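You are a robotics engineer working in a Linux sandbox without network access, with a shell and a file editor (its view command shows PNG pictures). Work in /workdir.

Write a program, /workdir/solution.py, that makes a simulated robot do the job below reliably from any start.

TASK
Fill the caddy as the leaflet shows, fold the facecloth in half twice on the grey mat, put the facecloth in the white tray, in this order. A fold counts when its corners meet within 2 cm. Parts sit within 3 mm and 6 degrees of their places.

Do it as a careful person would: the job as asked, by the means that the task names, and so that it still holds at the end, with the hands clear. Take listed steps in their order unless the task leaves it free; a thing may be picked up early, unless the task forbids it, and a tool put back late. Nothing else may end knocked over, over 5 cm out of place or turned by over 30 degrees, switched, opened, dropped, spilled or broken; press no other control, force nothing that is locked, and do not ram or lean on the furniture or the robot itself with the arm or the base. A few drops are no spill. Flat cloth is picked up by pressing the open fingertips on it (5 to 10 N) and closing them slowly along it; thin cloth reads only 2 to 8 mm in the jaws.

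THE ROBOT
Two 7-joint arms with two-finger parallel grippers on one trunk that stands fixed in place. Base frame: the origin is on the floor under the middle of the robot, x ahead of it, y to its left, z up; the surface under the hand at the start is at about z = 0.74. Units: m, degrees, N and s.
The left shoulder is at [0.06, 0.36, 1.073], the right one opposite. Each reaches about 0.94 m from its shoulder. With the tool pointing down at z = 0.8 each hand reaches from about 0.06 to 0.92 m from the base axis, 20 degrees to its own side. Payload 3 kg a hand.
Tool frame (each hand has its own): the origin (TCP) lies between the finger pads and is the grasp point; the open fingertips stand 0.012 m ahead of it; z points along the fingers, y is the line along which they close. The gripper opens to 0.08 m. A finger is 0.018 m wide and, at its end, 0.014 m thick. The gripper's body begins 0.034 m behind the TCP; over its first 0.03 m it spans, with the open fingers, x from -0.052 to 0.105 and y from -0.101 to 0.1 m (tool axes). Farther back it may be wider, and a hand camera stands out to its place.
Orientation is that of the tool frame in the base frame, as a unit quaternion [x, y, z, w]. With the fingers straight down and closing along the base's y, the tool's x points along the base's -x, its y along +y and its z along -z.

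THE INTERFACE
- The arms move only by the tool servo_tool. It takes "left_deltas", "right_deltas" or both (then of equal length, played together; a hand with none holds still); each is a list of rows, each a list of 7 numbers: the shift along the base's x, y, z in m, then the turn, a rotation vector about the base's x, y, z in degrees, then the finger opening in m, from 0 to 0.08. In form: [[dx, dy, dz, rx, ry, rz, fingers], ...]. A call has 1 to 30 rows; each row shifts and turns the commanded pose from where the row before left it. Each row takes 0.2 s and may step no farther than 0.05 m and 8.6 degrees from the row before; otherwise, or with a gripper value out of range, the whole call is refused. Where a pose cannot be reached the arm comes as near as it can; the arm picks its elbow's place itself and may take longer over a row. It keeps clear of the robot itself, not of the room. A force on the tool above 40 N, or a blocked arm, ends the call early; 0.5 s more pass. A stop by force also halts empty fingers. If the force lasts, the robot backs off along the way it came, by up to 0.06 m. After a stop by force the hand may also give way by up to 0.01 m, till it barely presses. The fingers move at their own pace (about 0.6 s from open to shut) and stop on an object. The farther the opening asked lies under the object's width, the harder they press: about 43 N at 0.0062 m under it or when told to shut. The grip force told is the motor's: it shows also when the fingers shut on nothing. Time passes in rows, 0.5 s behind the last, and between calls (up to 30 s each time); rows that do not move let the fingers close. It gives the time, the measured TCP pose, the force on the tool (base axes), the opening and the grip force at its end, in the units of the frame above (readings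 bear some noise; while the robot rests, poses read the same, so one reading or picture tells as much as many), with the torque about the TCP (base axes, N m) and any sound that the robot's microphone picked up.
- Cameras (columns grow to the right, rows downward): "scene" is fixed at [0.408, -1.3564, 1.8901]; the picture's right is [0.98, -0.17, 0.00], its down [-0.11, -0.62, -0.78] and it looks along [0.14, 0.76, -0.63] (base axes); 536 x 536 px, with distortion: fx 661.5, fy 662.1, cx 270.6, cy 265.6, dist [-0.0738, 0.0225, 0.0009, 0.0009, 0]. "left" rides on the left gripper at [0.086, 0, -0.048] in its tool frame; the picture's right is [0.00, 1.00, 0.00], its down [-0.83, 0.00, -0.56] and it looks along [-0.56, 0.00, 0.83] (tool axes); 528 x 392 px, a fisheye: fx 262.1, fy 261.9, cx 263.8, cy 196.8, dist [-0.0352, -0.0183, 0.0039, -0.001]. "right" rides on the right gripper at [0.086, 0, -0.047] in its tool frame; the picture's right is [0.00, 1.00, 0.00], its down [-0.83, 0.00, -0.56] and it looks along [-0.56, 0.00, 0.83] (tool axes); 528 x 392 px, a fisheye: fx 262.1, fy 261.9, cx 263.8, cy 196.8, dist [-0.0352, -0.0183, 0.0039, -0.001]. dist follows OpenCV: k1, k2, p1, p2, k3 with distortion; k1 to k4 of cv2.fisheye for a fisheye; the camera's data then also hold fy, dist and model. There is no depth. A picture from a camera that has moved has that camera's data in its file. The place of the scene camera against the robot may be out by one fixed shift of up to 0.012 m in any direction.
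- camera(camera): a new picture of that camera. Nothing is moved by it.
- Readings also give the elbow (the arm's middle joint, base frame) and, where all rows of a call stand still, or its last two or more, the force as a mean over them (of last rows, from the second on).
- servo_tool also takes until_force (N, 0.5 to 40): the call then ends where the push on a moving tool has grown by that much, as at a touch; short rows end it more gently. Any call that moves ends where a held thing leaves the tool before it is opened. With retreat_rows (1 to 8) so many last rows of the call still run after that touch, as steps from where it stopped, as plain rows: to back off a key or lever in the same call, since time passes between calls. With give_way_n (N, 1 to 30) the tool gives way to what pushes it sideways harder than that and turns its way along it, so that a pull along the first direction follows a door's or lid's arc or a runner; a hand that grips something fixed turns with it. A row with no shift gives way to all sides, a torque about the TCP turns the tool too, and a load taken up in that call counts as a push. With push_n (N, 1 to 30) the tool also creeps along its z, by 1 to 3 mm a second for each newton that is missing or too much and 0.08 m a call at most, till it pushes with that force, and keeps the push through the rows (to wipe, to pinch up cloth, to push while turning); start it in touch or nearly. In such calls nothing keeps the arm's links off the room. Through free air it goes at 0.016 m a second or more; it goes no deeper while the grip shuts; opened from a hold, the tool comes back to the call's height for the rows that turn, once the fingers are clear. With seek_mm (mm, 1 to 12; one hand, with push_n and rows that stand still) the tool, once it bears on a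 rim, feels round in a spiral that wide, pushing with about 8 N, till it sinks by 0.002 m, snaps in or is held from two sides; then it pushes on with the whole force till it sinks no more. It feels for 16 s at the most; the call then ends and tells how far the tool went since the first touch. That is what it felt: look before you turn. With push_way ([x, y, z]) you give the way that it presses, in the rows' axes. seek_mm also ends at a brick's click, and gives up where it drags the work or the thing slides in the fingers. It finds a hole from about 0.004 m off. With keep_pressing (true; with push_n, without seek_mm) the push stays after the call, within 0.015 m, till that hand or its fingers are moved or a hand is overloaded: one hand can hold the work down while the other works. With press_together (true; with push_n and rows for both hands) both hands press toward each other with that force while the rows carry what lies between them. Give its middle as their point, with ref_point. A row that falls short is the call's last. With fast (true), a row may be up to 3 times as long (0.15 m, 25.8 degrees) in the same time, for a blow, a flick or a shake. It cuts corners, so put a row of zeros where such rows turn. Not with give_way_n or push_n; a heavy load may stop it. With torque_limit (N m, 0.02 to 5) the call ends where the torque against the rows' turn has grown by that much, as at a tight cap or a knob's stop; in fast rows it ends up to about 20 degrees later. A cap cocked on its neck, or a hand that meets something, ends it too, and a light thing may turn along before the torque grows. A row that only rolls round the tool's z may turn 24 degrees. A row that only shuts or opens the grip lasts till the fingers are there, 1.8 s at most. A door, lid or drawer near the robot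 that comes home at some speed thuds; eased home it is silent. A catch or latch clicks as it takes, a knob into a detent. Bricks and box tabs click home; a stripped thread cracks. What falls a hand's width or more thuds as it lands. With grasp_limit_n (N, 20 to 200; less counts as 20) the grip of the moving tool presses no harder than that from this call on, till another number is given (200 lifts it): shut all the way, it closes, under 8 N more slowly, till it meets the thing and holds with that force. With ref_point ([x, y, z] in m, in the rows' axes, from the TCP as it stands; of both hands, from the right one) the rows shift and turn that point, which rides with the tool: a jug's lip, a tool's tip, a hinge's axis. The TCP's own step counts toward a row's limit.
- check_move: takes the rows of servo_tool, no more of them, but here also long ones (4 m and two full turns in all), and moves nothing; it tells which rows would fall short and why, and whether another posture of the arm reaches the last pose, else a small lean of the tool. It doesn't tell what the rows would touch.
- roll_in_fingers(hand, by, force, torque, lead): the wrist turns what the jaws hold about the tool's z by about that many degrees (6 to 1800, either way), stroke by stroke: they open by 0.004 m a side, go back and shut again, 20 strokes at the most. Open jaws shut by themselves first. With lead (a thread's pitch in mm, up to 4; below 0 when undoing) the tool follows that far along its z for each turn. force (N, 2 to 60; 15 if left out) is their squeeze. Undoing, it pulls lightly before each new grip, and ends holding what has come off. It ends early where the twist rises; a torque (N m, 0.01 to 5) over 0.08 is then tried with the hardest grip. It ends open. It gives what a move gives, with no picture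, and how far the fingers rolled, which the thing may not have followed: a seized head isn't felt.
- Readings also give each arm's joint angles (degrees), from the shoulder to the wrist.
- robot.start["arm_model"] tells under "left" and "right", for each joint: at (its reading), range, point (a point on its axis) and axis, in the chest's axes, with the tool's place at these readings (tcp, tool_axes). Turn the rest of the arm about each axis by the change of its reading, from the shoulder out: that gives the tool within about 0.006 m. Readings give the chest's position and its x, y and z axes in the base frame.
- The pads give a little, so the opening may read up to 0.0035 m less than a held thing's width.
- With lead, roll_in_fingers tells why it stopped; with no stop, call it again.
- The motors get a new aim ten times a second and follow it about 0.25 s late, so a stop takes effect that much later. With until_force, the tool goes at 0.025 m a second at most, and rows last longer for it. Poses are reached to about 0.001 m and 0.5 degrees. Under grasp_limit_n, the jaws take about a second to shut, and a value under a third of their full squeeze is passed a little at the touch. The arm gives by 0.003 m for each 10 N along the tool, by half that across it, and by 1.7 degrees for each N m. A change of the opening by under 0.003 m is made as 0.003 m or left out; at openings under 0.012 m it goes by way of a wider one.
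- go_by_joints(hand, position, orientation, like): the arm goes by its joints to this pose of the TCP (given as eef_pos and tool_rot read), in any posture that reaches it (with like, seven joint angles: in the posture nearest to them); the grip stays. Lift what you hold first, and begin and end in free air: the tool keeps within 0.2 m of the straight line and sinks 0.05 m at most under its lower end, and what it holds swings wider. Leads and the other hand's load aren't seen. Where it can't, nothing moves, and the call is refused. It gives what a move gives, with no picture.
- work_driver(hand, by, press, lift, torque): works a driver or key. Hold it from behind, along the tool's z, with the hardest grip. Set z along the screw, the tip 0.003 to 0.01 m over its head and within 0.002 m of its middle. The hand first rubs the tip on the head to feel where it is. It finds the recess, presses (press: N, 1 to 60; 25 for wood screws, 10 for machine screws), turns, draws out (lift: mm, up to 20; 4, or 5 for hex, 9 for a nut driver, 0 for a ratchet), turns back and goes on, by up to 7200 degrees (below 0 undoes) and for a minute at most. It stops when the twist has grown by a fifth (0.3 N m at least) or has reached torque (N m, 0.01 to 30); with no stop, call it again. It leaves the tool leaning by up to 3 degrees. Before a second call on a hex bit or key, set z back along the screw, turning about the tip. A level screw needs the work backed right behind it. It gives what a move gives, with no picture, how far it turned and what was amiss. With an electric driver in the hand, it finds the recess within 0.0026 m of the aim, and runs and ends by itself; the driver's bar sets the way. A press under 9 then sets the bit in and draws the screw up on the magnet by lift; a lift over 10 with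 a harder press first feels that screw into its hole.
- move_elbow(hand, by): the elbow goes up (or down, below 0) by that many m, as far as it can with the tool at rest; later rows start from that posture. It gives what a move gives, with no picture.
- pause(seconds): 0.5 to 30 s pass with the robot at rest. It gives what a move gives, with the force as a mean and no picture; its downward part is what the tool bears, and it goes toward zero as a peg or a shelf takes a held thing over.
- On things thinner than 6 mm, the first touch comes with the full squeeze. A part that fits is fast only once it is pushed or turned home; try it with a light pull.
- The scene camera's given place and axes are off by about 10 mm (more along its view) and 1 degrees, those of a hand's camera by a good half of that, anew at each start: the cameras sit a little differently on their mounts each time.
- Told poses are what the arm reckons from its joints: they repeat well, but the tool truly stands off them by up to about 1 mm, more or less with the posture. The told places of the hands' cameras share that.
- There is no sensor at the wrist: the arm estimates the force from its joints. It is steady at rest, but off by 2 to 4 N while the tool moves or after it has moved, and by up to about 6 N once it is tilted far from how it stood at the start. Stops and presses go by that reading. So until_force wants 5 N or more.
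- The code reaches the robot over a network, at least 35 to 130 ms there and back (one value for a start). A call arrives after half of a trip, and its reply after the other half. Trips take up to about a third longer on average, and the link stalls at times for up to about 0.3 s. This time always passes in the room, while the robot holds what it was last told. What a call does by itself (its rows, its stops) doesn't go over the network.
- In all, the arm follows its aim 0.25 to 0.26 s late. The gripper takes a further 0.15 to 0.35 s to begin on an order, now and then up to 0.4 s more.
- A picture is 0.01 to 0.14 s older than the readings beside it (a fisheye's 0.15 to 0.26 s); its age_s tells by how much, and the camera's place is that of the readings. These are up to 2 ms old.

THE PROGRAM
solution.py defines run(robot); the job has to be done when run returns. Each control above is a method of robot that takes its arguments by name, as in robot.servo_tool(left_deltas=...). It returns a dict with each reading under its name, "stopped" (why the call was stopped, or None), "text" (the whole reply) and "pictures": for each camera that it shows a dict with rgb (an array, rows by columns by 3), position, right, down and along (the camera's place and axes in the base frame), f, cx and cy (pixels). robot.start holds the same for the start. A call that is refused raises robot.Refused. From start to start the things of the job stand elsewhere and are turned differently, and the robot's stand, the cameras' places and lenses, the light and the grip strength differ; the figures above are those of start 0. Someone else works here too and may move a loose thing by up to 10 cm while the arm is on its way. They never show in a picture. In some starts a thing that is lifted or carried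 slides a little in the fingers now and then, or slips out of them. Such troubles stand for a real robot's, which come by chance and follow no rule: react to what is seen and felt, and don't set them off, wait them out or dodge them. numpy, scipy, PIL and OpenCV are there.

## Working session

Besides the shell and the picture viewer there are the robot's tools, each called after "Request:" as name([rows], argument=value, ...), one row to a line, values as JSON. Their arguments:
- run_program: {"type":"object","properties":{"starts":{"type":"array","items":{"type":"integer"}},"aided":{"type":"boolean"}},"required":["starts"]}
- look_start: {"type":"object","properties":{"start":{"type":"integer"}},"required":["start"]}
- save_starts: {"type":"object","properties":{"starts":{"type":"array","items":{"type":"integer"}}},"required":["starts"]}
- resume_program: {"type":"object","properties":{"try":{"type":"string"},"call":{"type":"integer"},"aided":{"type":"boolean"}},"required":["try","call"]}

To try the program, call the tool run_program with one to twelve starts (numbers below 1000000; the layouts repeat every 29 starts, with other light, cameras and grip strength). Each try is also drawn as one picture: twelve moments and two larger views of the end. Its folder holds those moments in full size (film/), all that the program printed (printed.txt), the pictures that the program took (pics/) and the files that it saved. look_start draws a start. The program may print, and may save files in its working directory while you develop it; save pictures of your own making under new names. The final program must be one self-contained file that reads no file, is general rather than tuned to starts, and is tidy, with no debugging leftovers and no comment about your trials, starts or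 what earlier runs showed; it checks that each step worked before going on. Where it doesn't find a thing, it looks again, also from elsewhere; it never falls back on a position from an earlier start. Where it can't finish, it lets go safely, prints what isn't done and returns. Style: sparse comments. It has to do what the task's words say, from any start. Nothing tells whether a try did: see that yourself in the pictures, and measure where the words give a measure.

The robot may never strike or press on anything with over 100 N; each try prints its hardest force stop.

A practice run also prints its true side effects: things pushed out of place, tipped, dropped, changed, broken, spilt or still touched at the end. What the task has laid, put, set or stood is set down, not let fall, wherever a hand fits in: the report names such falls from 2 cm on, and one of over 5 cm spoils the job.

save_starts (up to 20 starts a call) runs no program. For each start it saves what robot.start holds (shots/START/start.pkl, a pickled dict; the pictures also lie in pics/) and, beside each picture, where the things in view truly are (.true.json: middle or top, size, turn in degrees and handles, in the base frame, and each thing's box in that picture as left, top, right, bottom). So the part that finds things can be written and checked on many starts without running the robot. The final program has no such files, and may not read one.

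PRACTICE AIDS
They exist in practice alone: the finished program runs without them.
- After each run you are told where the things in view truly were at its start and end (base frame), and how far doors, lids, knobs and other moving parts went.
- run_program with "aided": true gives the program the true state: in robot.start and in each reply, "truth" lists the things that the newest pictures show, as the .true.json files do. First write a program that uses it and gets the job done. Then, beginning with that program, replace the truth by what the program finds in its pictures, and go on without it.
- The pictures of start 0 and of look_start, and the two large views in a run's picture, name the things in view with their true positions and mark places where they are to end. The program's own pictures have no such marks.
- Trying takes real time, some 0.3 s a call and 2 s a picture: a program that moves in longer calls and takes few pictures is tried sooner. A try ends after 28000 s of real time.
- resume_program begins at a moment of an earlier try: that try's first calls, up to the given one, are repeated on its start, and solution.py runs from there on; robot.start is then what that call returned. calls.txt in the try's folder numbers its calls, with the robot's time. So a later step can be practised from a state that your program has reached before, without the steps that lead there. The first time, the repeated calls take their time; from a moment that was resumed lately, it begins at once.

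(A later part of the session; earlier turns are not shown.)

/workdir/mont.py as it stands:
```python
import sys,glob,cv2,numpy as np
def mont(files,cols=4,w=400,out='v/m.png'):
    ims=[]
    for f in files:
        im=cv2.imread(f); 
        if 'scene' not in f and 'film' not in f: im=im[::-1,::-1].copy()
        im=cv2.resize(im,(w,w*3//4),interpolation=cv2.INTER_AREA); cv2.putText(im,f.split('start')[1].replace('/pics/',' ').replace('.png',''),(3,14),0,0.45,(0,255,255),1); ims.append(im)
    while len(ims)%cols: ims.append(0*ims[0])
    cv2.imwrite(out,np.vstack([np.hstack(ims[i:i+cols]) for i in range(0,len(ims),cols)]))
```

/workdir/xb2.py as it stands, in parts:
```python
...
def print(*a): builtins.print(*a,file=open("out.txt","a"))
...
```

Request:
run_program(starts=[4001,4002,4003,4004,4005,4006,4007,4008,4009,4010,4011,4012])

```text
start 4001: the program ran to its end; ended at 461 s after 227 calls; force stops 0; side effects: none; picture: runs/111_start4001/film.png
truly, at the start (base frame, m): manicure caddy middle [0.809, 0.347, 0.752], turned -97.0 degrees; hand mist bottle middle [0.559, 0.354, 0.783], turned 108.0 degrees; cotton pad jar middle [0.652, 0.463, 0.765], turned -60.0 degrees; buffer block middle [0.605, 0.222, 0.782], turned 59.0 degrees; hand balm tub middle [0.725, 0.147, 0.766], turned 138.0 degrees; finger bowl middle [0.68, 0.302, 0.757], turned -3.0 degrees; cuticle oil dropper middle [0.569, 0.27, 0.775], turned 73.0 degrees; scrubbing brush middle [0.646, 0.144, 0.752], turned -155.0 degrees; wooden jar lid middle [0.554, -0.277, 0.753], turned -53.0 degrees; facecloth middle [0.714, -0.057, 0.743], its own corners [[0.565, 0.097, 0.743], [0.57, -0.204, 0.743], [0.853, -0.206, 0.743], [0.849, 0.095, 0.744]], 100%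 lying open; grey mat top [0.695, -0.06, 0.74], turned -90.0 degrees; tray top [0.788, -0.41, 0.744], turned -65.0 degrees; white tray middle [0.788, -0.41, 0.755], turned -65.0 degrees
truly, at the end (base frame, m): manicure caddy middle [0.809, 0.347, 0.752], turned -97.0 degrees; hand mist bottle middle [0.852, 0.427, 0.794], turned 113.0 degrees; cotton pad jar middle [0.841, 0.365, 0.777], turned -32.0 degrees; buffer block middle [0.835, 0.303, 0.79], turned -7.0 degrees; hand balm tub middle [0.829, 0.256, 0.778], turned 139.0 degrees; finger bowl middle [0.785, 0.425, 0.772], turned -41.0 degrees; cuticle oil dropper middle [0.774, 0.361, 0.787], turned 73.0 degrees; scrubbing brush middle [0.767, 0.29, 0.77], turned -97.0 degrees; wooden jar lid middle [0.842, 0.365, 0.808], turned -6.0 degrees; facecloth middle [0.789, -0.412, 0.756], its own corners [[0.738, -0.499, 0.753], [0.732, -0.497, 0.761], [0.743, -0.49, 0.765], [0.742, -0.491, 0.747]], 27% lying open; grey mat top [0.695, -0.06, 0.74], turned -90.0 degrees; tray top [0.788, -0.41, 0.744], turned -65.0 degrees; white tray middle [0.788, -0.41, 0.755], turned -65.0 degrees

start 4002: the program ran to its end; ended at 508 s after 243 calls; force stops 0; side effects: none; picture: runs/111_start4002/film.png
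truly, at the start (base frame, m): manicure caddy middle [0.792, 0.342, 0.752], turned 83.0 degrees; hand mist bottle middle [0.736, 0.498, 0.783], turned 88.0 degrees; cotton pad jar middle [0.603, 0.276, 0.765], turned -163.0 degrees; buffer block middle [0.83, 0.144, 0.782], turned -1.0 degrees; hand balm tub middle [0.605, 0.152, 0.766], turned -49.0 degrees; finger bowl middle [0.561, 0.355, 0.757], turned -81.0 degrees; cuticle oil dropper middle [0.676, 0.507, 0.775], turned 61.0 degrees; scrubbing brush middle [0.7, 0.133, 0.752], turned 173.0 degrees; wooden jar lid middle [0.529, -0.31, 0.753], turned 125.0 degrees; facecloth middle [0.693, -0.086, 0.743], its own corners [[0.53, 0.054, 0.743], [0.563, -0.246, 0.743], [0.845, -0.221, 0.743], [0.813, 0.078, 0.744]], 100% lying open; grey mat top [0.695, -0.06, 0.74], turned -90.0 degrees; tray top [0.736, -0.393, 0.744], turned -90.0 degrees
truly, at the end (base frame, m): manicure caddy middle [0.79, 0.341, 0.752], turned 83.0 degrees; hand mist bottle middle [0.748, 0.262, 0.794], turned 67.0 degrees; cotton pad jar middle [0.758, 0.324, 0.777], turned -172.0 degrees; buffer block middle [0.764, 0.385, 0.79], turned -97.0 degrees; hand balm tub middle [0.77, 0.433, 0.778], turned -19.0 degrees; finger bowl middle [0.816, 0.263, 0.772], turned -122.0 degrees; cuticle oil dropper middle [0.826, 0.327, 0.787], turned 38.0 degrees; scrubbing brush middle [0.831, 0.399, 0.77], turned -97.0 degrees; wooden jar lid middle [0.759, 0.324, 0.808], turned 179.0 degrees; facecloth middle [0.733, -0.394, 0.756], its own corners [[0.65, -0.458, 0.753], [0.65, -0.452, 0.761], [0.662, -0.451, 0.765], [0.659, -0.451, 0.747]], 27% lying open; grey mat top [0.695, -0.06, 0.74], turned -90.0 degrees; tray top [0.736, -0.393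, 0.744], turned -90.0 degrees; white tray middle [0.736, -0.393, 0.755], turned -90.0 degrees

start 4003: the program ran to its end; ended at 508 s after 237 calls; force stops 1, the hardest at 40 N; side effects: none; picture: runs/111_start4003/film.png
truly, at the start (base frame, m): manicure caddy middle [0.786, 0.289, 0.752], turned -92.0 degrees; hand mist bottle middle [0.78, 0.509, 0.783], turned 40.0 degrees; cotton pad jar middle [0.666, 0.262, 0.765], turned -81.0 degrees; buffer block middle [0.603, 0.486, 0.782], turned 55.0 degrees; hand balm tub middle [0.664, 0.162, 0.766], turned -11.0 degrees; finger bowl middle [0.611, 0.36, 0.757], turned -122.0 degrees; cuticle oil dropper middle [0.556, 0.249, 0.775], turned -162.0 degrees; scrubbing brush middle [0.592, 0.165, 0.752], turned 128.0 degrees; wooden jar lid middle [0.55, -0.371, 0.753], turned 26.0 degrees; facecloth middle [0.721, -0.085, 0.743], its own corners [[0.601, 0.093, 0.743], [0.553, -0.205, 0.743], [0.832, -0.256, 0.743], [0.88, 0.041, 0.744]], 100% lying open; grey mat top [0.695, -0.06, 0.74], turned -90.0 degrees; tray top [0.704, -0.372, 0.744], turned -90.0 degrees; white tray middle [0.704, -0.372, 0.755], turned -90.0 degrees
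truly, at the end (base frame, m): manicure caddy middle [0.781, 0.289, 0.752], turned -92.0 degrees; hand mist bottle middle [0.816, 0.373, 0.794], turned 23.0 degrees; cotton pad jar middle [0.811, 0.31, 0.777], turned -107.0 degrees; buffer block middle [0.811, 0.247, 0.79], turned -92.0 degrees; hand balm tub middle [0.809, 0.199, 0.778], turned 2.0 degrees; finger bowl middle [0.751, 0.365, 0.772], turned -158.0 degrees; cuticle oil dropper middle [0.746, 0.301, 0.787], turned -151.0 degrees; scrubbing brush middle [0.744, 0.229, 0.77], turned 88.0 degrees; wooden jar lid middle [0.812, 0.31, 0.808], turned 90.0 degrees; facecloth middle [0.691, -0.372, 0.756], its own corners [[0.61, -0.435, 0.765], [0.615, -0.434, 0.768], [0.627, -0.432, 0.767], [0.615, -0.427, 0.747]], 27% lying open; grey mat top [0.695, -0.06, 0.74], turned -90.0 degrees; tray top [0.704, -0.372, 0.744], turned -90.0 degrees; white tray middle [0.704, -0.372, 0.755], turned -90.0 degrees

start 4004: the program ran to its end; ended at 514 s after 239 calls; force stops 0; side effects: none; picture: runs/111_start4004/film.png
truly, at the start (base frame, m): manicure caddy middle [0.775, 0.412, 0.752], turned 62.0 degrees; hand mist bottle middle [0.627, 0.426, 0.783], turned 10.0 degrees; cotton pad jar middle [0.586, 0.359, 0.765], turned -5.0 degrees; buffer block middle [0.601, 0.509, 0.782], turned 55.0 degrees; hand balm tub middle [0.724, 0.191, 0.766], turned -52.0 degrees; finger bowl middle [0.562, 0.438, 0.757], turned -94.0 degrees; cuticle oil dropper middle [0.627, 0.201, 0.775], turned 122.0 degrees; scrubbing brush middle [0.555, 0.226, 0.752], turned -67.0 degrees; wooden jar lid middle [0.563, -0.333, 0.753], turned -173.0 degrees; facecloth middle [0.698, -0.026, 0.743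], its own corners [[0.56, 0.138, 0.743], [0.544, -0.163, 0.743], [0.827, -0.184, 0.743], [0.843, 0.117, 0.744]], 100% lying open; grey mat top [0.695, -0.01, 0.74], turned -90.0 degrees; tray top [0.72, -0.344, 0.744], turned -88.0 degrees; white tray middle [0.72, -0.344, 0.755], turned -88.0 degrees
truly, at the end (base frame, m): manicure caddy middle [0.77, 0.414, 0.752], turned 64.0 degrees; hand mist bottle middle [0.704, 0.351, 0.794], turned 8.0 degrees; cotton pad jar middle [0.734, 0.407, 0.777], turned 45.0 degrees; buffer block middle [0.759, 0.464, 0.79], turned 65.0 degrees; hand balm tub middle [0.78, 0.508, 0.778], turned -11.0 degrees; finger bowl middle [0.768, 0.332, 0.772], turned -163.0 degrees; cuticle oil dropper middle [0.799, 0.39, 0.787], turned 113.0 degrees; scrubbing brush middle [0.828, 0.456, 0.77], turned -116.0 degrees; wooden jar lid middle [0.735, 0.407, 0.808], turned -101.0 degrees; facecloth middle [0.721, -0.346, 0.756], its own corners [[0.64, -0.409, 0.753], [0.637, -0.403, 0.761], [0.651, -0.403, 0.765], [0.648, -0.403, 0.747]], 28% lying open; grey mat top [0.695, -0.01, 0.74], turned -90.0 degrees; tray top [0.72, -0.344, 0.744], turned -88.0 degrees; white tray middle [0.72, -0.344, 0.755], turned -88.0 degrees

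start 4005: the program ran to its end; ended at 502 s after 240 calls; force stops 0; side effects: none; picture: runs/111_start4005/film.png
truly, at the start (base frame, m): manicure caddy middle [0.776, 0.211, 0.752], turned -96.0 degrees; hand mist bottle middle [0.568, 0.383, 0.783], turned 156.0 degrees; cotton pad jar middle [0.571, 0.227, 0.765], turned 38.0 degrees; buffer block middle [0.747, 0.382, 0.782], turned 96.0 degrees; hand balm tub middle [0.645, 0.261, 0.766], turned 168.0 degrees; finger bowl middle [0.561, 0.314, 0.757], turned -100.0 degrees; cuticle oil dropper middle [0.657, 0.135, 0.775], turned 173.0 degrees; scrubbing brush middle [0.562, 0.109, 0.752], turned -53.0 degrees; wooden jar lid middle [0.581, -0.396, 0.753], turned -5.0 degrees; facecloth middle [0.739, -0.105, 0.743], its own corners [[0.591, 0.05, 0.743], [0.594, -0.252, 0.743], [0.878, -0.254, 0.743], [0.874, 0.047, 0.744]], 100% lying open; grey mat top [0.695, -0.11, 0.74], turned -90.0 degrees; tray top [0.822, -0.437, 0.744], turned -79.0 degrees
truly, at the end (base frame, m): manicure caddy middle [0.772, 0.209, 0.752], turned -97.0 degrees; hand mist bottle middle [0.815, 0.289, 0.794], turned 150.0 degrees; cotton pad jar middle [0.805, 0.227, 0.777], turned -73.0 degrees; buffer block middle [0.799, 0.165, 0.79], turned -7.0 degrees; hand balm tub middle [0.793, 0.117, 0.778], turned 158.0 degrees; finger bowl middle [0.748, 0.287, 0.772], turned -143.0 degrees; cuticle oil dropper middle [0.738, 0.224, 0.787], turned -176.0 degrees; scrubbing brush middle [0.729, 0.151, 0.77], turned -97.0 degrees; wooden jar lid middle [0.804, 0.227, 0.808], turned 49.0 degrees; facecloth middle [0.821, -0.439, 0.756], its own corners [[0.752, -0.519, 0.753], [0.756, -0.514,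 0.761], [0.768, -0.512, 0.765], [0.758, -0.511, 0.747]], 27% lying open; grey mat top [0.695, -0.11, 0.74], turned -90.0 degrees; tray top [0.822, -0.437, 0.744], turned -79.0 degrees; white tray middle [0.822, -0.437, 0.755], turned -79.0 degrees

start 4006: the program ran to its end; ended at 483 s after 229 calls; force stops 0; side effects: none; picture: runs/111_start4006/film.png
truly, at the start (base frame, m): manicure caddy middle [0.838, 0.264, 0.752], turned -82.0 degrees; hand mist bottle middle [0.747, 0.463, 0.783], turned -152.0 degrees; cotton pad jar middle [0.683, 0.312, 0.765], turned -131.0 degrees; buffer block middle [0.675, 0.214, 0.782], turned -89.0 degrees; hand balm tub middle [0.672, 0.156, 0.766], turned -79.0 degrees; finger bowl middle [0.633, 0.425, 0.757], turned -60.0 degrees; cuticle oil dropper middle [0.595, 0.354, 0.775], turned -76.0 degrees; scrubbing brush middle [0.604, 0.239, 0.752], turned 94.0 degrees; wooden jar lid middle [0.675, -0.409, 0.753], turned -178.0 degrees; facecloth middle [0.73, -0.085, 0.743], its own corners [[0.572, 0.06, 0.743], [0.594, -0.24, 0.743], [0.878, -0.225, 0.743], [0.856, 0.075, 0.744]], 100% lying open; grey mat top [0.745, -0.06, 0.74], turned -90.0 degrees; tray top [0.892, -0.377, 0.744], turned -60.0 degrees; white tray middle [0.892, -0.377, 0.755], turned -60.0 degrees
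truly, at the end (base frame, m): manicure caddy middle [0.839, 0.264, 0.752], turned -83.0 degrees; hand mist bottle middle [0.86, 0.353, 0.794], turned -157.0 degrees; cotton pad jar middle [0.866, 0.289, 0.777], turned -27.0 degrees; buffer block middle [0.876, 0.229, 0.79], turned -83.0 degrees; hand balm tub middle [0.882, 0.18, 0.778], turned -141.0 degrees; finger bowl middle [0.797, 0.334, 0.772], turned -96.0 degrees; cuticle oil dropper middle [0.803, 0.269, 0.787], turned -69.0 degrees; scrubbing brush middle [0.813, 0.198, 0.77], turned 98.0 degrees; wooden jar lid middle [0.866, 0.29, 0.808], turned -122.0 degrees; facecloth middle [0.899, -0.381, 0.758], its own corners [[0.85, -0.469, 0.752], [0.847, -0.465, 0.761], [0.859, -0.46, 0.766], [0.857, -0.464, 0.747]], 28% lying open; grey mat top [0.745, -0.06, 0.74], turned -90.0 degrees; tray top [0.892, -0.377, 0.744], turned -60.0 degrees; white tray middle [0.892, -0.377, 0.755], turned -60.0 degrees

start 4007: the program ran to its end; ended at 445 s after 217 calls; force stops 0; side effects: none; picture: runs/111_start4007/film.png
truly, at the start (base frame, m): manicure caddy middle [0.818, 0.366, 0.752], turned -85.0 degrees; hand mist bottle middle [0.643, 0.298, 0.783], turned 116.0 degrees; cotton pad jar middle [0.635, 0.431, 0.765], turned -77.0 degrees; buffer block middle [0.594, 0.527, 0.782], turned -106.0 degrees; hand balm tub middle [0.557, 0.369, 0.766], turned -144.0 degrees; finger bowl middle [0.58, 0.612, 0.757], turned 117.0 degrees; cuticle oil dropper middle [0.561, 0.285, 0.775], turned 55.0 degrees; scrubbing brush middle [0.808, 0.573, 0.752], turned -81.0 degrees; wooden jar lid middle [0.584, -0.189, 0.753], turned -175.0 degrees; facecloth middle [0.741, 0.045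, 0.743], its own corners [[0.599, 0.205, 0.743], [0.59, -0.096, 0.743], [0.873, -0.11, 0.743], [0.882, 0.191, 0.744]], 100% lying open; grey mat top [0.695, 0.04, 0.74], turned -90.0 degrees; tray top [0.77, -0.32, 0.744], turned -68.0 degrees; white tray middle [0.77, -0.32, 0.755], turned -68.0 degrees
truly, at the end (base frame, m): manicure caddy middle [0.815, 0.366, 0.752], turned -84.0 degrees; hand mist bottle middle [0.839, 0.453, 0.794], turned 129.0 degrees; cotton pad jar middle [0.843, 0.391, 0.777], turned -16.0 degrees; buffer block middle [0.851, 0.329, 0.79], turned 6.0 degrees; hand balm tub middle [0.857, 0.282, 0.778], turned -118.0 degrees; finger bowl middle [0.774, 0.437, 0.772], turned 62.0 degrees; cuticle oil dropper middle [0.779, 0.372, 0.787], turned 68.0 degrees; scrubbing brush middle [0.788, 0.301, 0.77], turned -84.0 degrees; wooden jar lid middle [0.843, 0.391, 0.808], turned -123.0 degrees; facecloth middle [0.772, -0.323, 0.759], its own corners [[0.714, -0.405, 0.752], [0.711, -0.4, 0.761], [0.723, -0.396, 0.765], [0.716, -0.395, 0.747]], 27% lying open; grey mat top [0.695, 0.04, 0.74], turned -90.0 degrees; tray top [0.77, -0.32, 0.744], turned -68.0 degrees; white tray middle [0.77, -0.32, 0.755], turned -68.0 degrees

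start 4008: the program ran to its end; ended at 633 s after 299 calls; force stops 0; side effects: none; picture: runs/111_start4008/film.png
truly, at the start (base frame, m): manicure caddy middle [0.817, 0.246, 0.752], turned 96.0 degrees; hand mist bottle middle [0.557, 0.423, 0.783], turned -73.0 degrees; cotton pad jar middle [0.642, 0.456, 0.765], turned -67.0 degrees; buffer block middle [0.561, 0.195, 0.782], turned 16.0 degrees; hand balm tub middle [0.639, 0.175, 0.766], turned -47.0 degrees; finger bowl middle [0.556, 0.359, 0.757], turned -94.0 degrees; cuticle oil dropper middle [0.563, 0.243, 0.775], turned -127.0 degrees; scrubbing brush middle [0.671, 0.304, 0.752], turned -159.0 degrees; wooden jar lid middle [0.616, -0.26, 0.753], turned 85.0 degrees; facecloth middle [0.72, -0.08, 0.743], its own corners [[0.592, 0.092, 0.743], [0.558, -0.207, 0.743], [0.838, -0.246, 0.743], [0.873, 0.053, 0.744]], 100% lying open; grey mat top [0.695, -0.06, 0.74], turned -90.0 degrees; tray top [0.763, -0.36, 0.744], turned -92.0 degrees; white tray middle [0.763, -0.36, 0.755], turned -92.0 degrees
truly, at the end (base frame, m): manicure caddy middle [0.819, 0.247, 0.752], turned 97.0 degrees; hand mist bottle middle [0.798, 0.159, 0.794], turned -95.0 degrees; cotton pad jar middle [0.792, 0.222, 0.777], turned -24.0 degrees; buffer block middle [0.782, 0.283, 0.79], turned 8.0 degrees; hand balm tub middle [0.776, 0.331, 0.778], turned 8.0 degrees; finger bowl middle [0.862, 0.176, 0.772], turned -104.0 degrees; cuticle oil dropper middle [0.856, 0.242, 0.787], turned -105.0 degrees; scrubbing brush middle [0.844, 0.312, 0.77], turned -83.0 degrees; wooden jar lid middle [0.793, 0.222, 0.808], turned 148.0 degrees; facecloth middle [0.76, -0.361, 0.756],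 its own corners [[0.675, -0.421, 0.753], [0.676, -0.417, 0.761], [0.688, -0.415, 0.765], [0.685, -0.415, 0.747]], 28% lying open; grey mat top [0.695, -0.06, 0.74], turned -90.0 degrees; tray top [0.763, -0.36, 0.744], turned -92.0 degrees; white tray middle [0.763, -0.36, 0.755], turned -92.0 degrees

start 4009: the program ran to its end; ended at 507 s after 187 calls; force stops 1, the hardest at 49 N; side effects: mc spray on the floor; picture: runs/111_start4009/film.png
truly, at the start (base frame, m): manicure caddy middle [0.803, 0.163, 0.752], turned 81.0 degrees; hand mist bottle middle [0.731, 0.386, 0.783], turned -117.0 degrees; cotton pad jar middle [0.666, 0.211, 0.765], turned 91.0 degrees; buffer block middle [0.659, 0.341, 0.782], turned -15.0 degrees; hand balm tub middle [0.634, 0.101, 0.766], turned 119.0 degrees; finger bowl middle [0.569, 0.308, 0.757], turned 112.0 degrees; cuticle oil dropper middle [0.639, 0.275, 0.775], turned -141.0 degrees; scrubbing brush middle [0.569, 0.164, 0.752], turned -78.0 degrees; wooden jar lid middle [0.664, -0.465, 0.753], turned 122.0 degrees; facecloth middle [0.719, -0.202, 0.743], its own corners [[0.572, -0.046, 0.743], [0.573, -0.347, 0.743], [0.856, -0.352, 0.743], [0.856, -0.051, 0.744]], 100% lying open; grey mat top [0.695, -0.16, 0.74], turned -90.0 degrees; tray top [0.84, -0.488, 0.744], turned -106.0 degrees; white tray middle [0.84, -0.488, 0.755], turned -106.0 degrees
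truly, at the end (base frame, m): manicure caddy middle [0.803, 0.163, 0.752], turned 81.0 degrees; cotton pad jar middle [0.666, 0.211, 0.765], turned 91.0 degrees; buffer block middle [0.659, 0.341, 0.782], turned -15.0 degrees; hand balm tub middle [0.634, 0.101, 0.766], turned 119.0 degrees; finger bowl middle [0.569, 0.308, 0.757], turned 112.0 degrees; cuticle oil dropper middle [0.639, 0.275, 0.775], turned -141.0 degrees; scrubbing brush middle [0.569, 0.164, 0.752], turned -78.0 degrees; wooden jar lid middle [0.664, -0.465, 0.753], turned 122.0 degrees; facecloth middle [0.719, -0.202, 0.743], its own corners [[0.572, -0.046, 0.743], [0.573, -0.347, 0.743], [0.856, -0.352, 0.743], [0.856, -0.051, 0.744]], 100% lying open; grey mat top [0.695, -0.16, 0.74], turned -90.0 degrees; tray top [0.84, -0.488, 0.744], turned -106.0 degrees; white tray middle [0.84, -0.488, 0.755], turned -106.0 degrees
Stopped, as the bottle could not be put in its place. Not done: the bottle is not in the caddy; the jar is not in the caddy; the tub is not in the caddy; the block is not in the caddy; the lid is not in the caddy; the brush is not in the caddy; the dropper is not in the caddy; the bowl is not in the caddy; the facecloth is not folded twice; the facecloth is not neatly in the tray.

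start 4010: the program ran to its end; ended at 493 s after 230 calls; force stops 0; side effects: none; picture: runs/111_start4010/film.png
truly, at the start (base frame, m): manicure caddy middle [0.851, 0.355, 0.752], turned -78.0 degrees; hand mist bottle middle [0.731, 0.537, 0.783], turned -128.0 degrees; cotton pad jar middle [0.716, 0.238, 0.765], turned -171.0 degrees; buffer block middle [0.628, 0.626, 0.782], turned -117.0 degrees; hand balm tub middle [0.609, 0.256, 0.766], turned 68.0 degrees; finger bowl middle [0.656, 0.474, 0.757], turned 172.0 degrees; cuticle oil dropper middle [0.727, 0.598, 0.775], turned -133.0 degrees; scrubbing brush middle [0.678, 0.39, 0.752], turned -16.0 degrees; wooden jar lid middle [0.637, -0.191, 0.753], turned -89.0 degrees; facecloth middle [0.721, 0.045, 0.743], its own corners [[0.565, 0.192, 0.743], [0.584, -0.108, 0.743], [0.867, -0.097, 0.743], [0.849, 0.203, 0.744]], 100% lying open; grey mat top [0.745, 0.04, 0.74], turned -90.0 degrees; tray top [0.823, -0.294, 0.744], turned -107.0 degrees; white tray middle [0.823, -0.294, 0.755], turned -107.0 degrees
truly, at the end (base frame, m): manicure caddy middle [0.849, 0.356, 0.752], turned -78.0 degrees; hand mist bottle middle [0.864, 0.446, 0.794], turned -134.0 degrees; cotton pad jar middle [0.874, 0.384, 0.777], turned -137.0 degrees; buffer block middle [0.888, 0.324, 0.79], turned -168.0 degrees; hand balm tub middle [0.898, 0.277, 0.778], turned 74.0 degrees; finger bowl middle [0.801, 0.423, 0.772], turned 136.0 degrees; cuticle oil dropper middle [0.812, 0.359, 0.787], turned -142.0 degrees; scrubbing brush middle [0.829, 0.289, 0.77], turned -78.0 degrees; wooden jar lid middle [0.874, 0.384, 0.808], turned -39.0 degrees; facecloth middle [0.822, -0.296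, 0.756], its own corners [[0.726, -0.334, 0.753], [0.725, -0.329, 0.761], [0.74, -0.332, 0.765], [0.735, -0.329, 0.747]], 28% lying open; grey mat top [0.745, 0.04, 0.74], turned -90.0 degrees; tray top [0.823, -0.294, 0.744], turned -107.0 degrees; white tray middle [0.823, -0.294, 0.755], turned -107.0 degrees

start 4011: the program ran to its end; ended at 466 s after 228 calls; force stops 0; side effects: none; picture: runs/111_start4011/film.png
truly, at the start (base frame, m): manicure caddy middle [0.823, 0.326, 0.752], turned 90.0 degrees; hand mist bottle middle [0.581, 0.398, 0.783], turned 177.0 degrees; cotton pad jar middle [0.674, 0.418, 0.765], turned -111.0 degrees; buffer block middle [0.714, 0.274, 0.782], turned 125.0 degrees; hand balm tub middle [0.787, 0.144, 0.766], turned -58.0 degrees; finger bowl middle [0.676, 0.145, 0.757], turned 105.0 degrees; cuticle oil dropper middle [0.591, 0.186, 0.775], turned -161.0 degrees; scrubbing brush middle [0.592, 0.309, 0.752], turned 111.0 degrees; wooden jar lid middle [0.555, -0.436, 0.753], turned -141.0 degrees; facecloth middle [0.734, -0.079, 0.743], its own corners [[0.598, 0.086, 0.743], [0.578, -0.214, 0.743], [0.861, -0.238, 0.743], [0.88, 0.062, 0.744]], 100% lying open; grey mat top [0.695, -0.06, 0.74], turned -90.0 degrees; tray top [0.739, -0.363, 0.744], turned -74.0 degrees; white tray middle [0.739, -0.363, 0.755], turned -74.0 degrees
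truly, at the end (base frame, m): manicure caddy middle [0.809, 0.326, 0.752], turned 89.0 degrees; hand mist bottle middle [0.776, 0.241, 0.794], turned 163.0 degrees; cotton pad jar middle [0.778, 0.305, 0.777], turned -71.0 degrees; buffer block middle [0.779, 0.367, 0.79], turned 179.0 degrees; hand balm tub middle [0.779, 0.414, 0.778], turned -18.0 degrees; finger bowl middle [0.842, 0.25, 0.772], turned 86.0 degrees; cuticle oil dropper middle [0.845, 0.315, 0.787], turned -148.0 degrees; scrubbing brush middle [0.845, 0.387, 0.77], turned -92.0 degrees; wooden jar lid middle [0.779, 0.304, 0.808], turned -74.0 degrees; facecloth middle [0.733, -0.37, 0.756], its own corners [[0.67, -0.456, 0.753], [0.673, -0.45, 0.761], [0.686, -0.445, 0.765], [0.677, -0.445, 0.747]], 27% lying open; grey mat top [0.695, -0.06, 0.74], turned -90.0 degrees; tray top [0.739, -0.363, 0.744], turned -74.0 degrees; white tray middle [0.739, -0.363, 0.755], turned -74.0 degrees

start 4012: the program ran to its end; ended at 519 s after 247 calls; force stops 0; side effects: none; picture: runs/111_start4012/film.png
truly, at the start (base frame, m): manicure caddy middle [0.785, 0.229, 0.752], turned -85.0 degrees; hand mist bottle middle [0.606, 0.334, 0.783], turned -144.0 degrees; cotton pad jar middle [0.549, 0.266, 0.765], turned -80.0 degrees; buffer block middle [0.609, 0.227, 0.782], turned -88.0 degrees; hand balm tub middle [0.667, 0.142, 0.766], turned 80.0 degrees; finger bowl middle [0.759, 0.414, 0.757], turned 171.0 degrees; cuticle oil dropper middle [0.65, 0.46, 0.775], turned 39.0 degrees; scrubbing brush middle [0.563, 0.15, 0.752], turned 119.0 degrees; wooden jar lid middle [0.576, -0.303, 0.753], turned 110.0 degrees; facecloth middle [0.73, -0.087, 0.743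], its own corners [[0.598, 0.082, 0.743], [0.571, -0.218, 0.743], [0.852, -0.25, 0.743], [0.88, 0.05, 0.744]], 100% lying open; grey mat top [0.695, -0.06, 0.74], turned -90.0 degrees; tray top [0.761, -0.406, 0.744], turned -97.0 degrees; white tray middle [0.761, -0.406, 0.755], turned -97.0 degrees
truly, at the end (base frame, m): manicure caddy middle [0.781, 0.236, 0.752], turned -86.0 degrees; hand mist bottle middle [0.808, 0.323, 0.794], turned -147.0 degrees; cotton pad jar middle [0.81, 0.26, 0.777], turned -45.0 degrees; buffer block middle [0.817, 0.199, 0.79], turned -176.0 degrees; hand balm tub middle [0.821, 0.151, 0.778], turned 83.0 degrees; finger bowl middle [0.742, 0.308, 0.772], turned -169.0 degrees; cuticle oil dropper middle [0.745, 0.243, 0.787], turned 31.0 degrees; scrubbing brush middle [0.752, 0.172, 0.77], turned 95.0 degrees; wooden jar lid middle [0.81, 0.259, 0.808], turned 176.0 degrees; facecloth middle [0.762, -0.407, 0.758], its own corners [[0.672, -0.452, 0.752], [0.671, -0.447, 0.761], [0.683, -0.446, 0.764], [0.679, -0.443, 0.747]], 26% lying open; grey mat top [0.695, -0.06, 0.74], turned -90.0 degrees; tray top [0.761, -0.406, 0.744], turned -97.0 degrees; white tray middle [0.761, -0.406, 0.755], turned -97.0 degrees
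```

```bash
cd /workdir; cat runs/111_start4009/calls.txt | cut -c1-150 | head -80; ls runs/111_start4009 runs/111_start4009/film
```

```text
1 1.6 s servo_tool
2 1.6 s camera
3 4.9 s servo_tool
4 5.0 s camera
5 9.3 s servo_tool
6 9.4 s camera
7 12.2 s servo_tool
8 12.2 s camera
9 16.0 s servo_tool
10 16.0 s camera
11 22.8 s servo_tool
12 25.9 s servo_tool
13 26.0 s camera
14 29.2 s servo_tool
15 29.3 s camera
16 32.5 s servo_tool
17 32.5 s camera
18 35.4 s servo_tool
19 35.4 s camera
20 38.5 s servo_tool
21 38.6 s camera
22 41.7 s servo_tool
23 41.8 s camera
24 52.6 s servo_tool
25 54.0 s servo_tool
26 54.0 s camera
27 55.2 s servo_tool
28 57.6 s servo_tool
29 59.5 s servo_tool
30 60.9 s servo_tool
31 65.0 s servo_tool
32 67.0 s servo_tool
33 70.5 s servo_tool
34 70.6 s camera
35 73.5 s servo_tool
36 73.6 s camera
37 76.5 s servo_tool
38 76.6 s camera
39 87.7 s servo_tool
40 89.6 s servo_tool
41 92.4 s servo_tool
42 94.4 s servo_tool
43 95.8 s servo_tool
44 101.8 s servo_tool
45 103.5 s servo_tool
46 106.4 s servo_tool
47 108.4 s servo_tool
48 110.2 s servo_tool
49 112.5 s servo_tool
50 112.6 s camera
51 115.5 s servo_tool
52 115.6 s camera
53 118.5 s servo_tool
54 118.6 s camera
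55 128.6 s servo_tool
56 128.7 s camera
57 131.6 s servo_tool
58 131.7 s camera
59 134.8 s servo_tool
60 134.8 s camera
61 145.9 s servo_tool
62 147.0 s servo_tool
63 149.8 s servo_tool
64 151.8 s servo_tool
65 153.2 s servo_tool
66 155.2 s servo_tool
67 160.6 s servo_tool
68 160.7 s camera
69 163.6 s servo_tool
70 163.7 s camera
71 166.6 s servo_tool
72 166.6 s camera
73 174.2 s servo_tool
74 174.3 s camera
75 177.2 s servo_tool
76 177.2 s camera
77 180.1 s servo_tool
78 180.2 s camera
79 192.0 s servo_tool
80 192.1 s camera
runs/111_start4009:
calls.txt
film
film.png
pics
printed.txt
solution.py

runs/111_start4009/film:
00_0s.png
01_23s.png
02_53s.png
03_71s.png
04_102s.png
05_129s.png
06_174s.png
07_227s.png
08_297s.png
09_350s.png
10_444s.png
11_507s.png
```

View /workdir/runs/111_start4009/film.png

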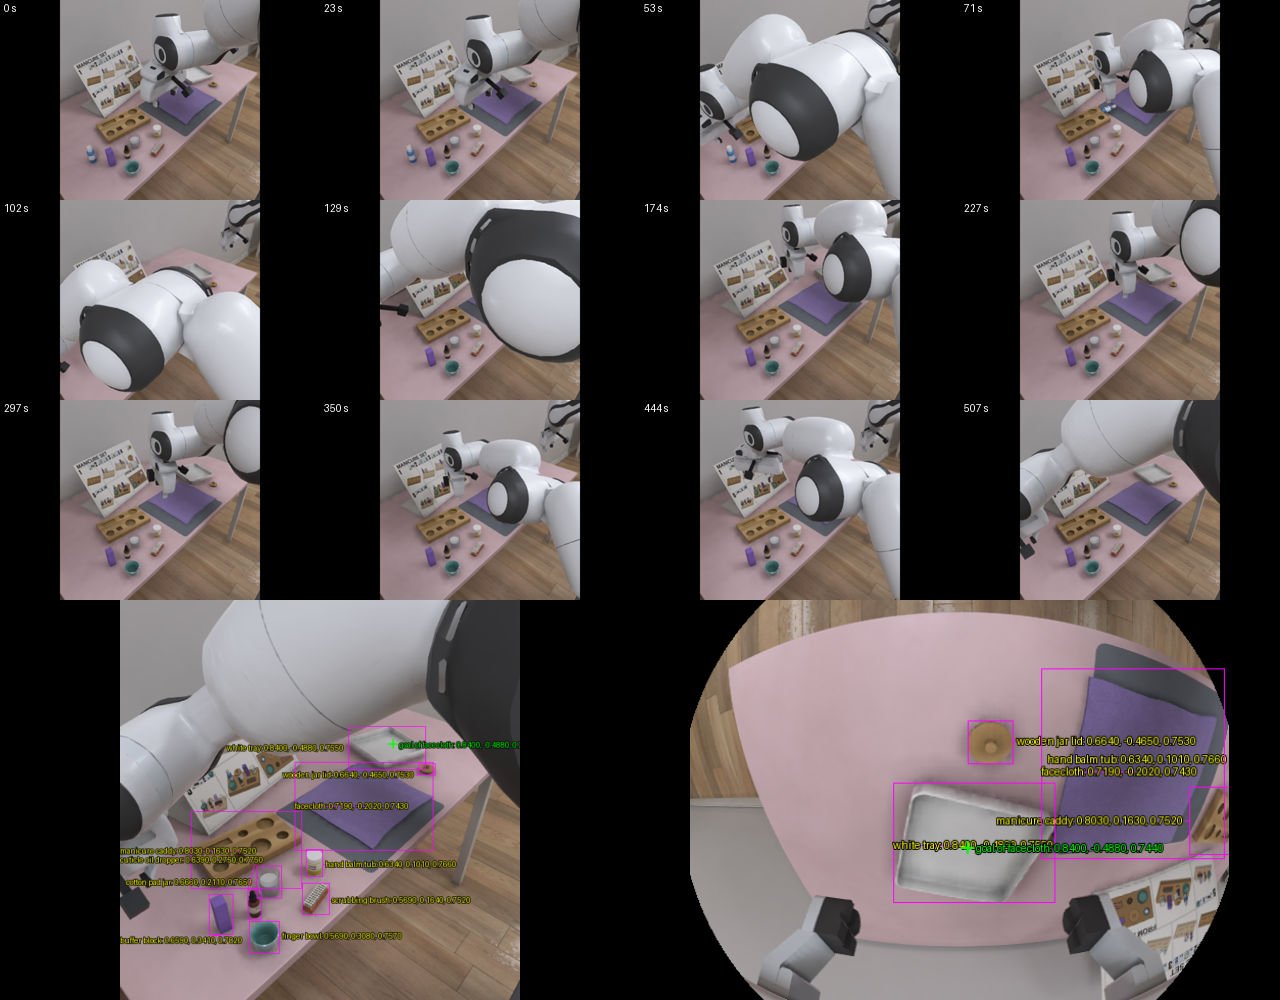

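```bash
cd /workdir && python3 -c "
from mont import mont
import glob
f=sorted(glob.glob('runs/111_start4009/pics/0*_left.png'))
f=[x for x in f if 23<=int(x.split('/')[-1][:3])<=72]
print(len(f)); mont(f[:12],4,400)"; cat src/50_*.py
```

```text
10


ORDER = ('bottle', 'jar', 'tub', 'block', 'lid', 'brush', 'dropper', 'bowl')
# Where round the aim a part is tried, should it meet the rim of its pocket.
PROBES = [np.zeros(2), *0.001 * heading([60, 180, 300]).T, *0.0015 * heading([0, 90, 180, 270]).T]


class Grasp:
    """A thing in the fingers of a hand."""

    def __init__(self, bench, hand, thing, grip, planned):
        self.bench, self.arms, self.hand, self.thing, self.width = bench, bench.arms, hand, thing, grip[1]
        self.arms.go(hand, opening=0, rest=4, grasp_limit_n=20 if thing.name == 'block' else 40)
        self.arms.go(hand, rest=3)
        self.opening = self.arms.opening(hand)
        p, q = self.arms.pose(hand)
        closing = q.apply([0, 1, 0])
        thing.p = thing.p + closing * ((p - planned) @ closing)
        self.note()

    def note(self):
        p, q = self.arms.pose(self.hand)
        self.offset, self.turn = q.inv().apply(self.thing.p - p), q.inv() * self.thing.q

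    def holds(self):
        opening = self.arms.opening(self.hand)
        return max(self.width - 0.012, self.opening - 0.004, 0.006) < opening < self.width + 0.005

    def move(self, waypoints, **options):
        """Move the hand; raises if the thing is lost. Gives why the move ended early, or None."""
        why = self.arms.move({self.hand: waypoints}, **options)
        p, q = self.arms.pose(self.hand)
        self.thing.p, self.thing.q = p + q.apply(self.offset), q * self.turn
        if not self.holds():
            raise Trouble(f'the {self.thing.name} slipped out')
        return why

    def measure(self, view):
        """See how far to one side of the pads the thing sits."""
        guess, axes = self.thing.copy(), spin(yaw_of(self.hand, view.tool[1]))
        fit(guess, [view], (0.001, 0, 0, 0, 0, 0), (3, 2), self.bench.others(guess.name), axes=axes)
        trace('measure', guess.name, guess.support, (guess.p - self.thing.p) * 1000)
        if guess.support > 0.6:
            self.thing.take_pose(guess)
            self.note()

    def clear_height(self, p, q):
        """The lowest height at which the hand and its load pass over everything on the way to a pose."""
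        (p0, q0), others = self.arms.aim[self.hand], self.bench.others(self.thing.name)
        edges = [self.turn.apply(self.thing.exposed(piece)) + self.offset for piece in self.thing.pieces]
        load = np.vstack([hand_points(self.width), *edges])
        count, way = turning(self.hand, q0, q, 16)
        swept = np.vstack([turn.apply(load) + at(p0 + (p - p0) * k / count, 0) for k, turn in enumerate(way)])
        height = max(p0[2] + 0.015, p[2], TABLE + 0.025 - swept[:, 2].min())
        while gap(swept + height * UP, others).min() < 0.02 and height < 0.96:
            height += 0.01
        return height

    def carry(self, foot, q):
        """Bring the thing's foot to a point, with the hand at an attitude."""
        p, now = foot - q.apply(self.offset), self.arms.aim[self.hand][0]
        height = self.clear_height(p, q)
        trace('carry', self.thing.name, (height - p[2] + foot[2]) * 1000)
        why = self.move([(at(now, height), None, None), (at(p, height), q, None)], step=0.025)
        why = why or self.move([(p, None, None)], step=0.015, rest=2)
        if why:
            raise Trouble(why)

    def line_up(self, foot, yaw):
        thing, (aim, q), p = self.thing, self.arms.aim[self.hand], self.arms.pose(self.hand)[0]
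        turn = spin(wrap(yaw - thing.yaw, thing.period) if thing.period else 0)
        self.move([(foot + turn.apply(p - thing.p) + 0.7 * (aim - p), turn * q, None)], step=0.005, rest=1)

    def lower(self, by):
        """Go down till the thing bears on something; gives whether it does."""
        down = self.arms.aim[self.hand][0] - by * UP
        return bool(self.move([(down, None, None)], step=0.002, rest=1, until_force=7))

    def let_go(self):
        self.arms.go(self.hand, opening=self.width + 0.009, rest=4)
        self.arms.shift(self.hand, 0.055 * UP, step=0.012, rest=1)

    def set_down(self, goal, q):
        self.carry(goal.p + 0.02 * UP, q)
        self.lower(0.035)
        self.let_go()
        self.thing.p, self.thing.q = at(self.thing.p, goal.p[2]), spin(self.thing.yaw)


class Filler:
    """Puts the parts into the caddy."""

    def __init__(self, bench):
        self.bench, self.arms, self.grasp = bench, bench.arms, None
        self.failed = []  # poses from which a thing could not be stood up

    def approach(self, hand, pose, grip, height):
        now = self.arms.aim[hand][0]
        self.arms.travel({hand: [(at(now, max(now[2], CRUISE)), None, None),
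                                 (at(pose.p, CRUISE), pose.q, grip[1] + 0.024)]})
        self.arms.travel({hand: [(at(pose.p, height), None, None)]}, step=0.02, rest=2)

    def close(self, hand, thing, grip, p):
        self.grasp = Grasp(self.bench, hand, thing, grip, p)
        if not self.grasp.holds():
            raise Trouble(f'the {thing.name} was missed')

    def take(self, hand, thing, goal):
        """Grip a standing thing; gives the hand's attitude for standing it at the goal."""
        arms, bench = self.arms, self.bench
        grip, pose, put, _ = plan_transfer(hand, thing, [goal], bench.others(thing.name), bench.back_edge())
        trace('plan', thing.name, grip, pose.room, put.room)
        planned, hover = thing.copy(), thing.p[2] + thing.height + 0.028
        self.approach(hand, pose, grip, hover)
        view = arms.look(hand)
        if not bench.is_there(thing, view) or np.linalg.norm(thing.p - planned.p) > 0.012:
            raise Trouble(f'the {thing.name} has moved')
        if bench.neighbours_moved(view, thing):
            return self.take(hand, thing, goal)
        turn = spin(wrap(thing.yaw - planned.yaw, thing.period) if thing.period else 0)
        p = thing.p + turn.apply(pose.p - planned.p)
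        arms.travel({hand: [(at(p, hover), turn * pose.q, None)]})
        arms.travel({hand: [(p, None, None)]}, step=0.005, rest=1, until_force=9)
        self.close(hand, thing, grip, p)
        return put.q

    def free_spots(self, hand, thing, tilt=0):
        """The thing as it would rest, at a tilt, at the roomiest places on the table."""
        bench = self.bench
        places = grid((bench.mat.p[0] - 0.13, -0.55), (0.8, 0.62), 0.04)
        places[:, 2] += PLY * bench.over_cloth(places)
        room = gap(places + 0.01 * UP, bench.others(thing.name)).clip(None, 0.14)
        on_hem = ~bench.over_cloth(places) & (abs(places - bench.mat.p)[:, :2] < 0.22).all(1)
        merit = room - 0.1 * np.linalg.norm(places - thing.p, axis=1) - on_hem - (places[:, 1] * SIDE[hand] < -0.05)
        merit -= 0.06 * bench.over_cloth(places)
        lean = Rot.from_euler('x', tilt, degrees=True)
        rise = -lean.apply(thing.corners)[:, 2].min() if tilt else 0
        return [Thing(thing.name, p + rise * UP, spin(yaw) * lean) for p in places[np.argsort(-merit)[:9:3]]
                for yaw in (range(0, 360, 60) if tilt else (0, 45) if thing.period else (0,))]

    def stand_up(self, hand, thing):
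        """Pick up a thing that leans, lies or rests on another; stand it on the table, or else lay it there."""
        bench = self.bench
        for tilt in (0, 55 if thing.name == 'lid' else 90):
            grip, pose, put, goal = plan_transfer(hand, thing, self.free_spots(hand, thing, tilt),
                                                  bench.others(thing.name), bench.back_edge(), self.failed)
            trace('stand_up', thing.name, thing.middle * 1000, thing.tilt, tilt, grip, pose.room, put.room, pose.merit, put.merit, goal.p * 1000, pose.q.apply(UP), put.q.apply(UP))
            if min(pose.room, put.room) > -0.003 and min(pose.merit, put.merit) > -0.2:
                break
        else:
            raise Trouble(f'there is no room to take the {thing.name}')
        self.failed.append(pose)
        self.approach(hand, pose, grip, pose.p[2] + 0.04)
        self.arms.go(hand, pose.p, step=0.004, rest=1, until_force=7)
        self.close(hand, thing, grip, pose.p)
        self.grasp.set_down(goal, put.q)
        self.failed.clear()
        bench.found.discard(thing.name)

    def seat(self, thing, q):
        """Bring the held thing into its place in the caddy and let go."""
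        bench, grasp = self.bench, self.grasp
        aimed = seat_of(thing.name, bench.caddy)
        depth = aimed.sunk
        grasp.carry(aimed.p + (depth + 0.018) * UP, q)
        view = self.arms.look('left')
        grasp.measure(view)
        if not bench.track_caddy([view]) or np.linalg.norm(seat_of(thing.name, bench.caddy).p - aimed.p) > 0.008:
            raise Trouble('the caddy has moved')
        goal = seat_of(thing.name, bench.caddy)
        for attempt, offset in enumerate(PROBES):
            grasp.line_up(goal.p + (*offset, depth + (0.004 if attempt else 0.012)), goal.yaw)
            grasp.lower(thing.p[2] - goal.p[2] + 0.003)
            trace('down', thing.name, attempt, (thing.p - goal.p) * 1000, wrap(thing.yaw - goal.yaw, 90))
            if 0.002 < thing.p[2] - goal.p[2] < depth + 0.002 and grasp.width > 0.02 and attempt % 4 == 0:
                grasp.move([(None, None, None)], rest=1, push_n=8, seek_mm=4, push_way=[0, 0, -1])
                trace('seek', thing.name, (thing.p - goal.p) * 1000)
            rise = thing.p[2] - goal.p[2]
            if rise < 0.002:
                if thing.name == 'jar':
                    self.draw_near()
                grasp.let_go()
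                return
            if rise > depth + 0.003 or (attempt and rise < depth - 0.003):
                break
            grasp.move([(self.arms.aim['left'][0] + (depth + 0.004 - rise) * UP, None, None)], step=0.004)
        raise Trouble(f'the {thing.name} does not go into its place')

    def draw_near(self):
        """Slide the caddy closer by the seated jar, if the brush's pocket is out of an upright hand's reach."""
        bench = self.bench
        short = -spare_reach('left', seat_of('brush', bench.caddy).p + 0.026 * UP, attitude())
        if short > 0.005:
            room = gap(np.vstack([thing.points() for thing in bench.others('caddy', 'jar', *bench.seated)]),
                       [bench.caddy]).min()
            by = np.array([-min(short + 0.012, room - 0.004, 0.04), 0, 0]).clip(None, 0)
            trace('pull', short, room, by * 1000)
            self.grasp.move([(self.arms.aim['left'][0] + by, None, None)], step=0.004, rest=1)
            bench.caddy.p = bench.caddy.p + by

    def recover(self, hand, thing):
        """After trouble: stand a held thing on the table, get clear, and take nothing about it for granted."""
        grasp, bench = self.grasp, self.bench
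        if grasp and grasp.holds():
            try:
                grasp.move([(self.arms.aim[hand][0] + 0.03 * UP, None, None)], step=0.01, rest=1)
                if hand == 'left':
                    bench.track_caddy([self.arms.look(hand)])
                upright = Rot.from_rotvec(np.cross(thing.q.apply(UP), UP)) * self.arms.aim[hand][1]
                grasp.set_down(self.free_spots(hand, thing)[0], upright)
            except Trouble:
                self.arms.go(hand, at(self.arms.aim[hand][0], TABLE + 0.02), step=0.004, until_force=7)
        if self.arms.asked[hand] == 0:
            self.arms.go(hand, opening=grasp.width + 0.009, rest=4)
        bench.found.discard(thing.name)

    def work(self, hand, thing, done, step):
        """Repeat a step on a thing until it is done, finding the thing and standing it up as needed."""
        for _ in range(24):
            known = thing.name in self.bench.found
            if known and done(thing):
                return
            self.grasp = None
            if self.arms.is_twisted(hand):
                self.bench.park(hand)
            try:
                if not known:
                    self.bench.find(hand, thing)
                elif thing.tilt > 1 or thing.p[2] > TABLE + PLY + 0.001:
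                    self.stand_up(hand, thing)
                else:
                    step(thing)
            except Trouble as trouble:
                trace('TROUBLE', trouble)
                self.recover(hand, thing)
        raise Trouble(f'the {thing.name} could not be put in its place')

    def put_in(self, thing):
        bench = self.bench
        self.seat(thing, self.take('left', thing, seat_of(thing.name, bench.caddy)))
        views = [self.arms.look('left')]
        thing.take_pose(seat_of(thing.name, bench.caddy))
        if not (bench.track_caddy(views) and bench.is_seated(thing, views)):
            raise Trouble(f'the {thing.name} is not seen in its place')

    def pass_on(self, thing):
        """Set a thing down on the cloth, where both hands reach."""
        x, y, _ = self.bench.mat.p
        goal = Thing(thing.name, (x - 0.05, np.clip(0, y - 0.06, y + 0.07), TABLE + PLY))
        q = self.take('right', thing, goal)
        self.grasp.set_down(goal, q)

    def fill(self):
        bench = self.bench
        for name in ORDER:
            thing = bench.things[name]
            if name == 'lid':
                bench.park('left')
                self.work('right', thing, lambda lid: spare_reach('left', lid.p + 0.03 * UP, attitude()) > 0,
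                          self.pass_on)
                bench.park('right')
            self.work('left', thing, lambda part: part.sunk > 0, self.put_in)
            bench.seated.append(name)
```

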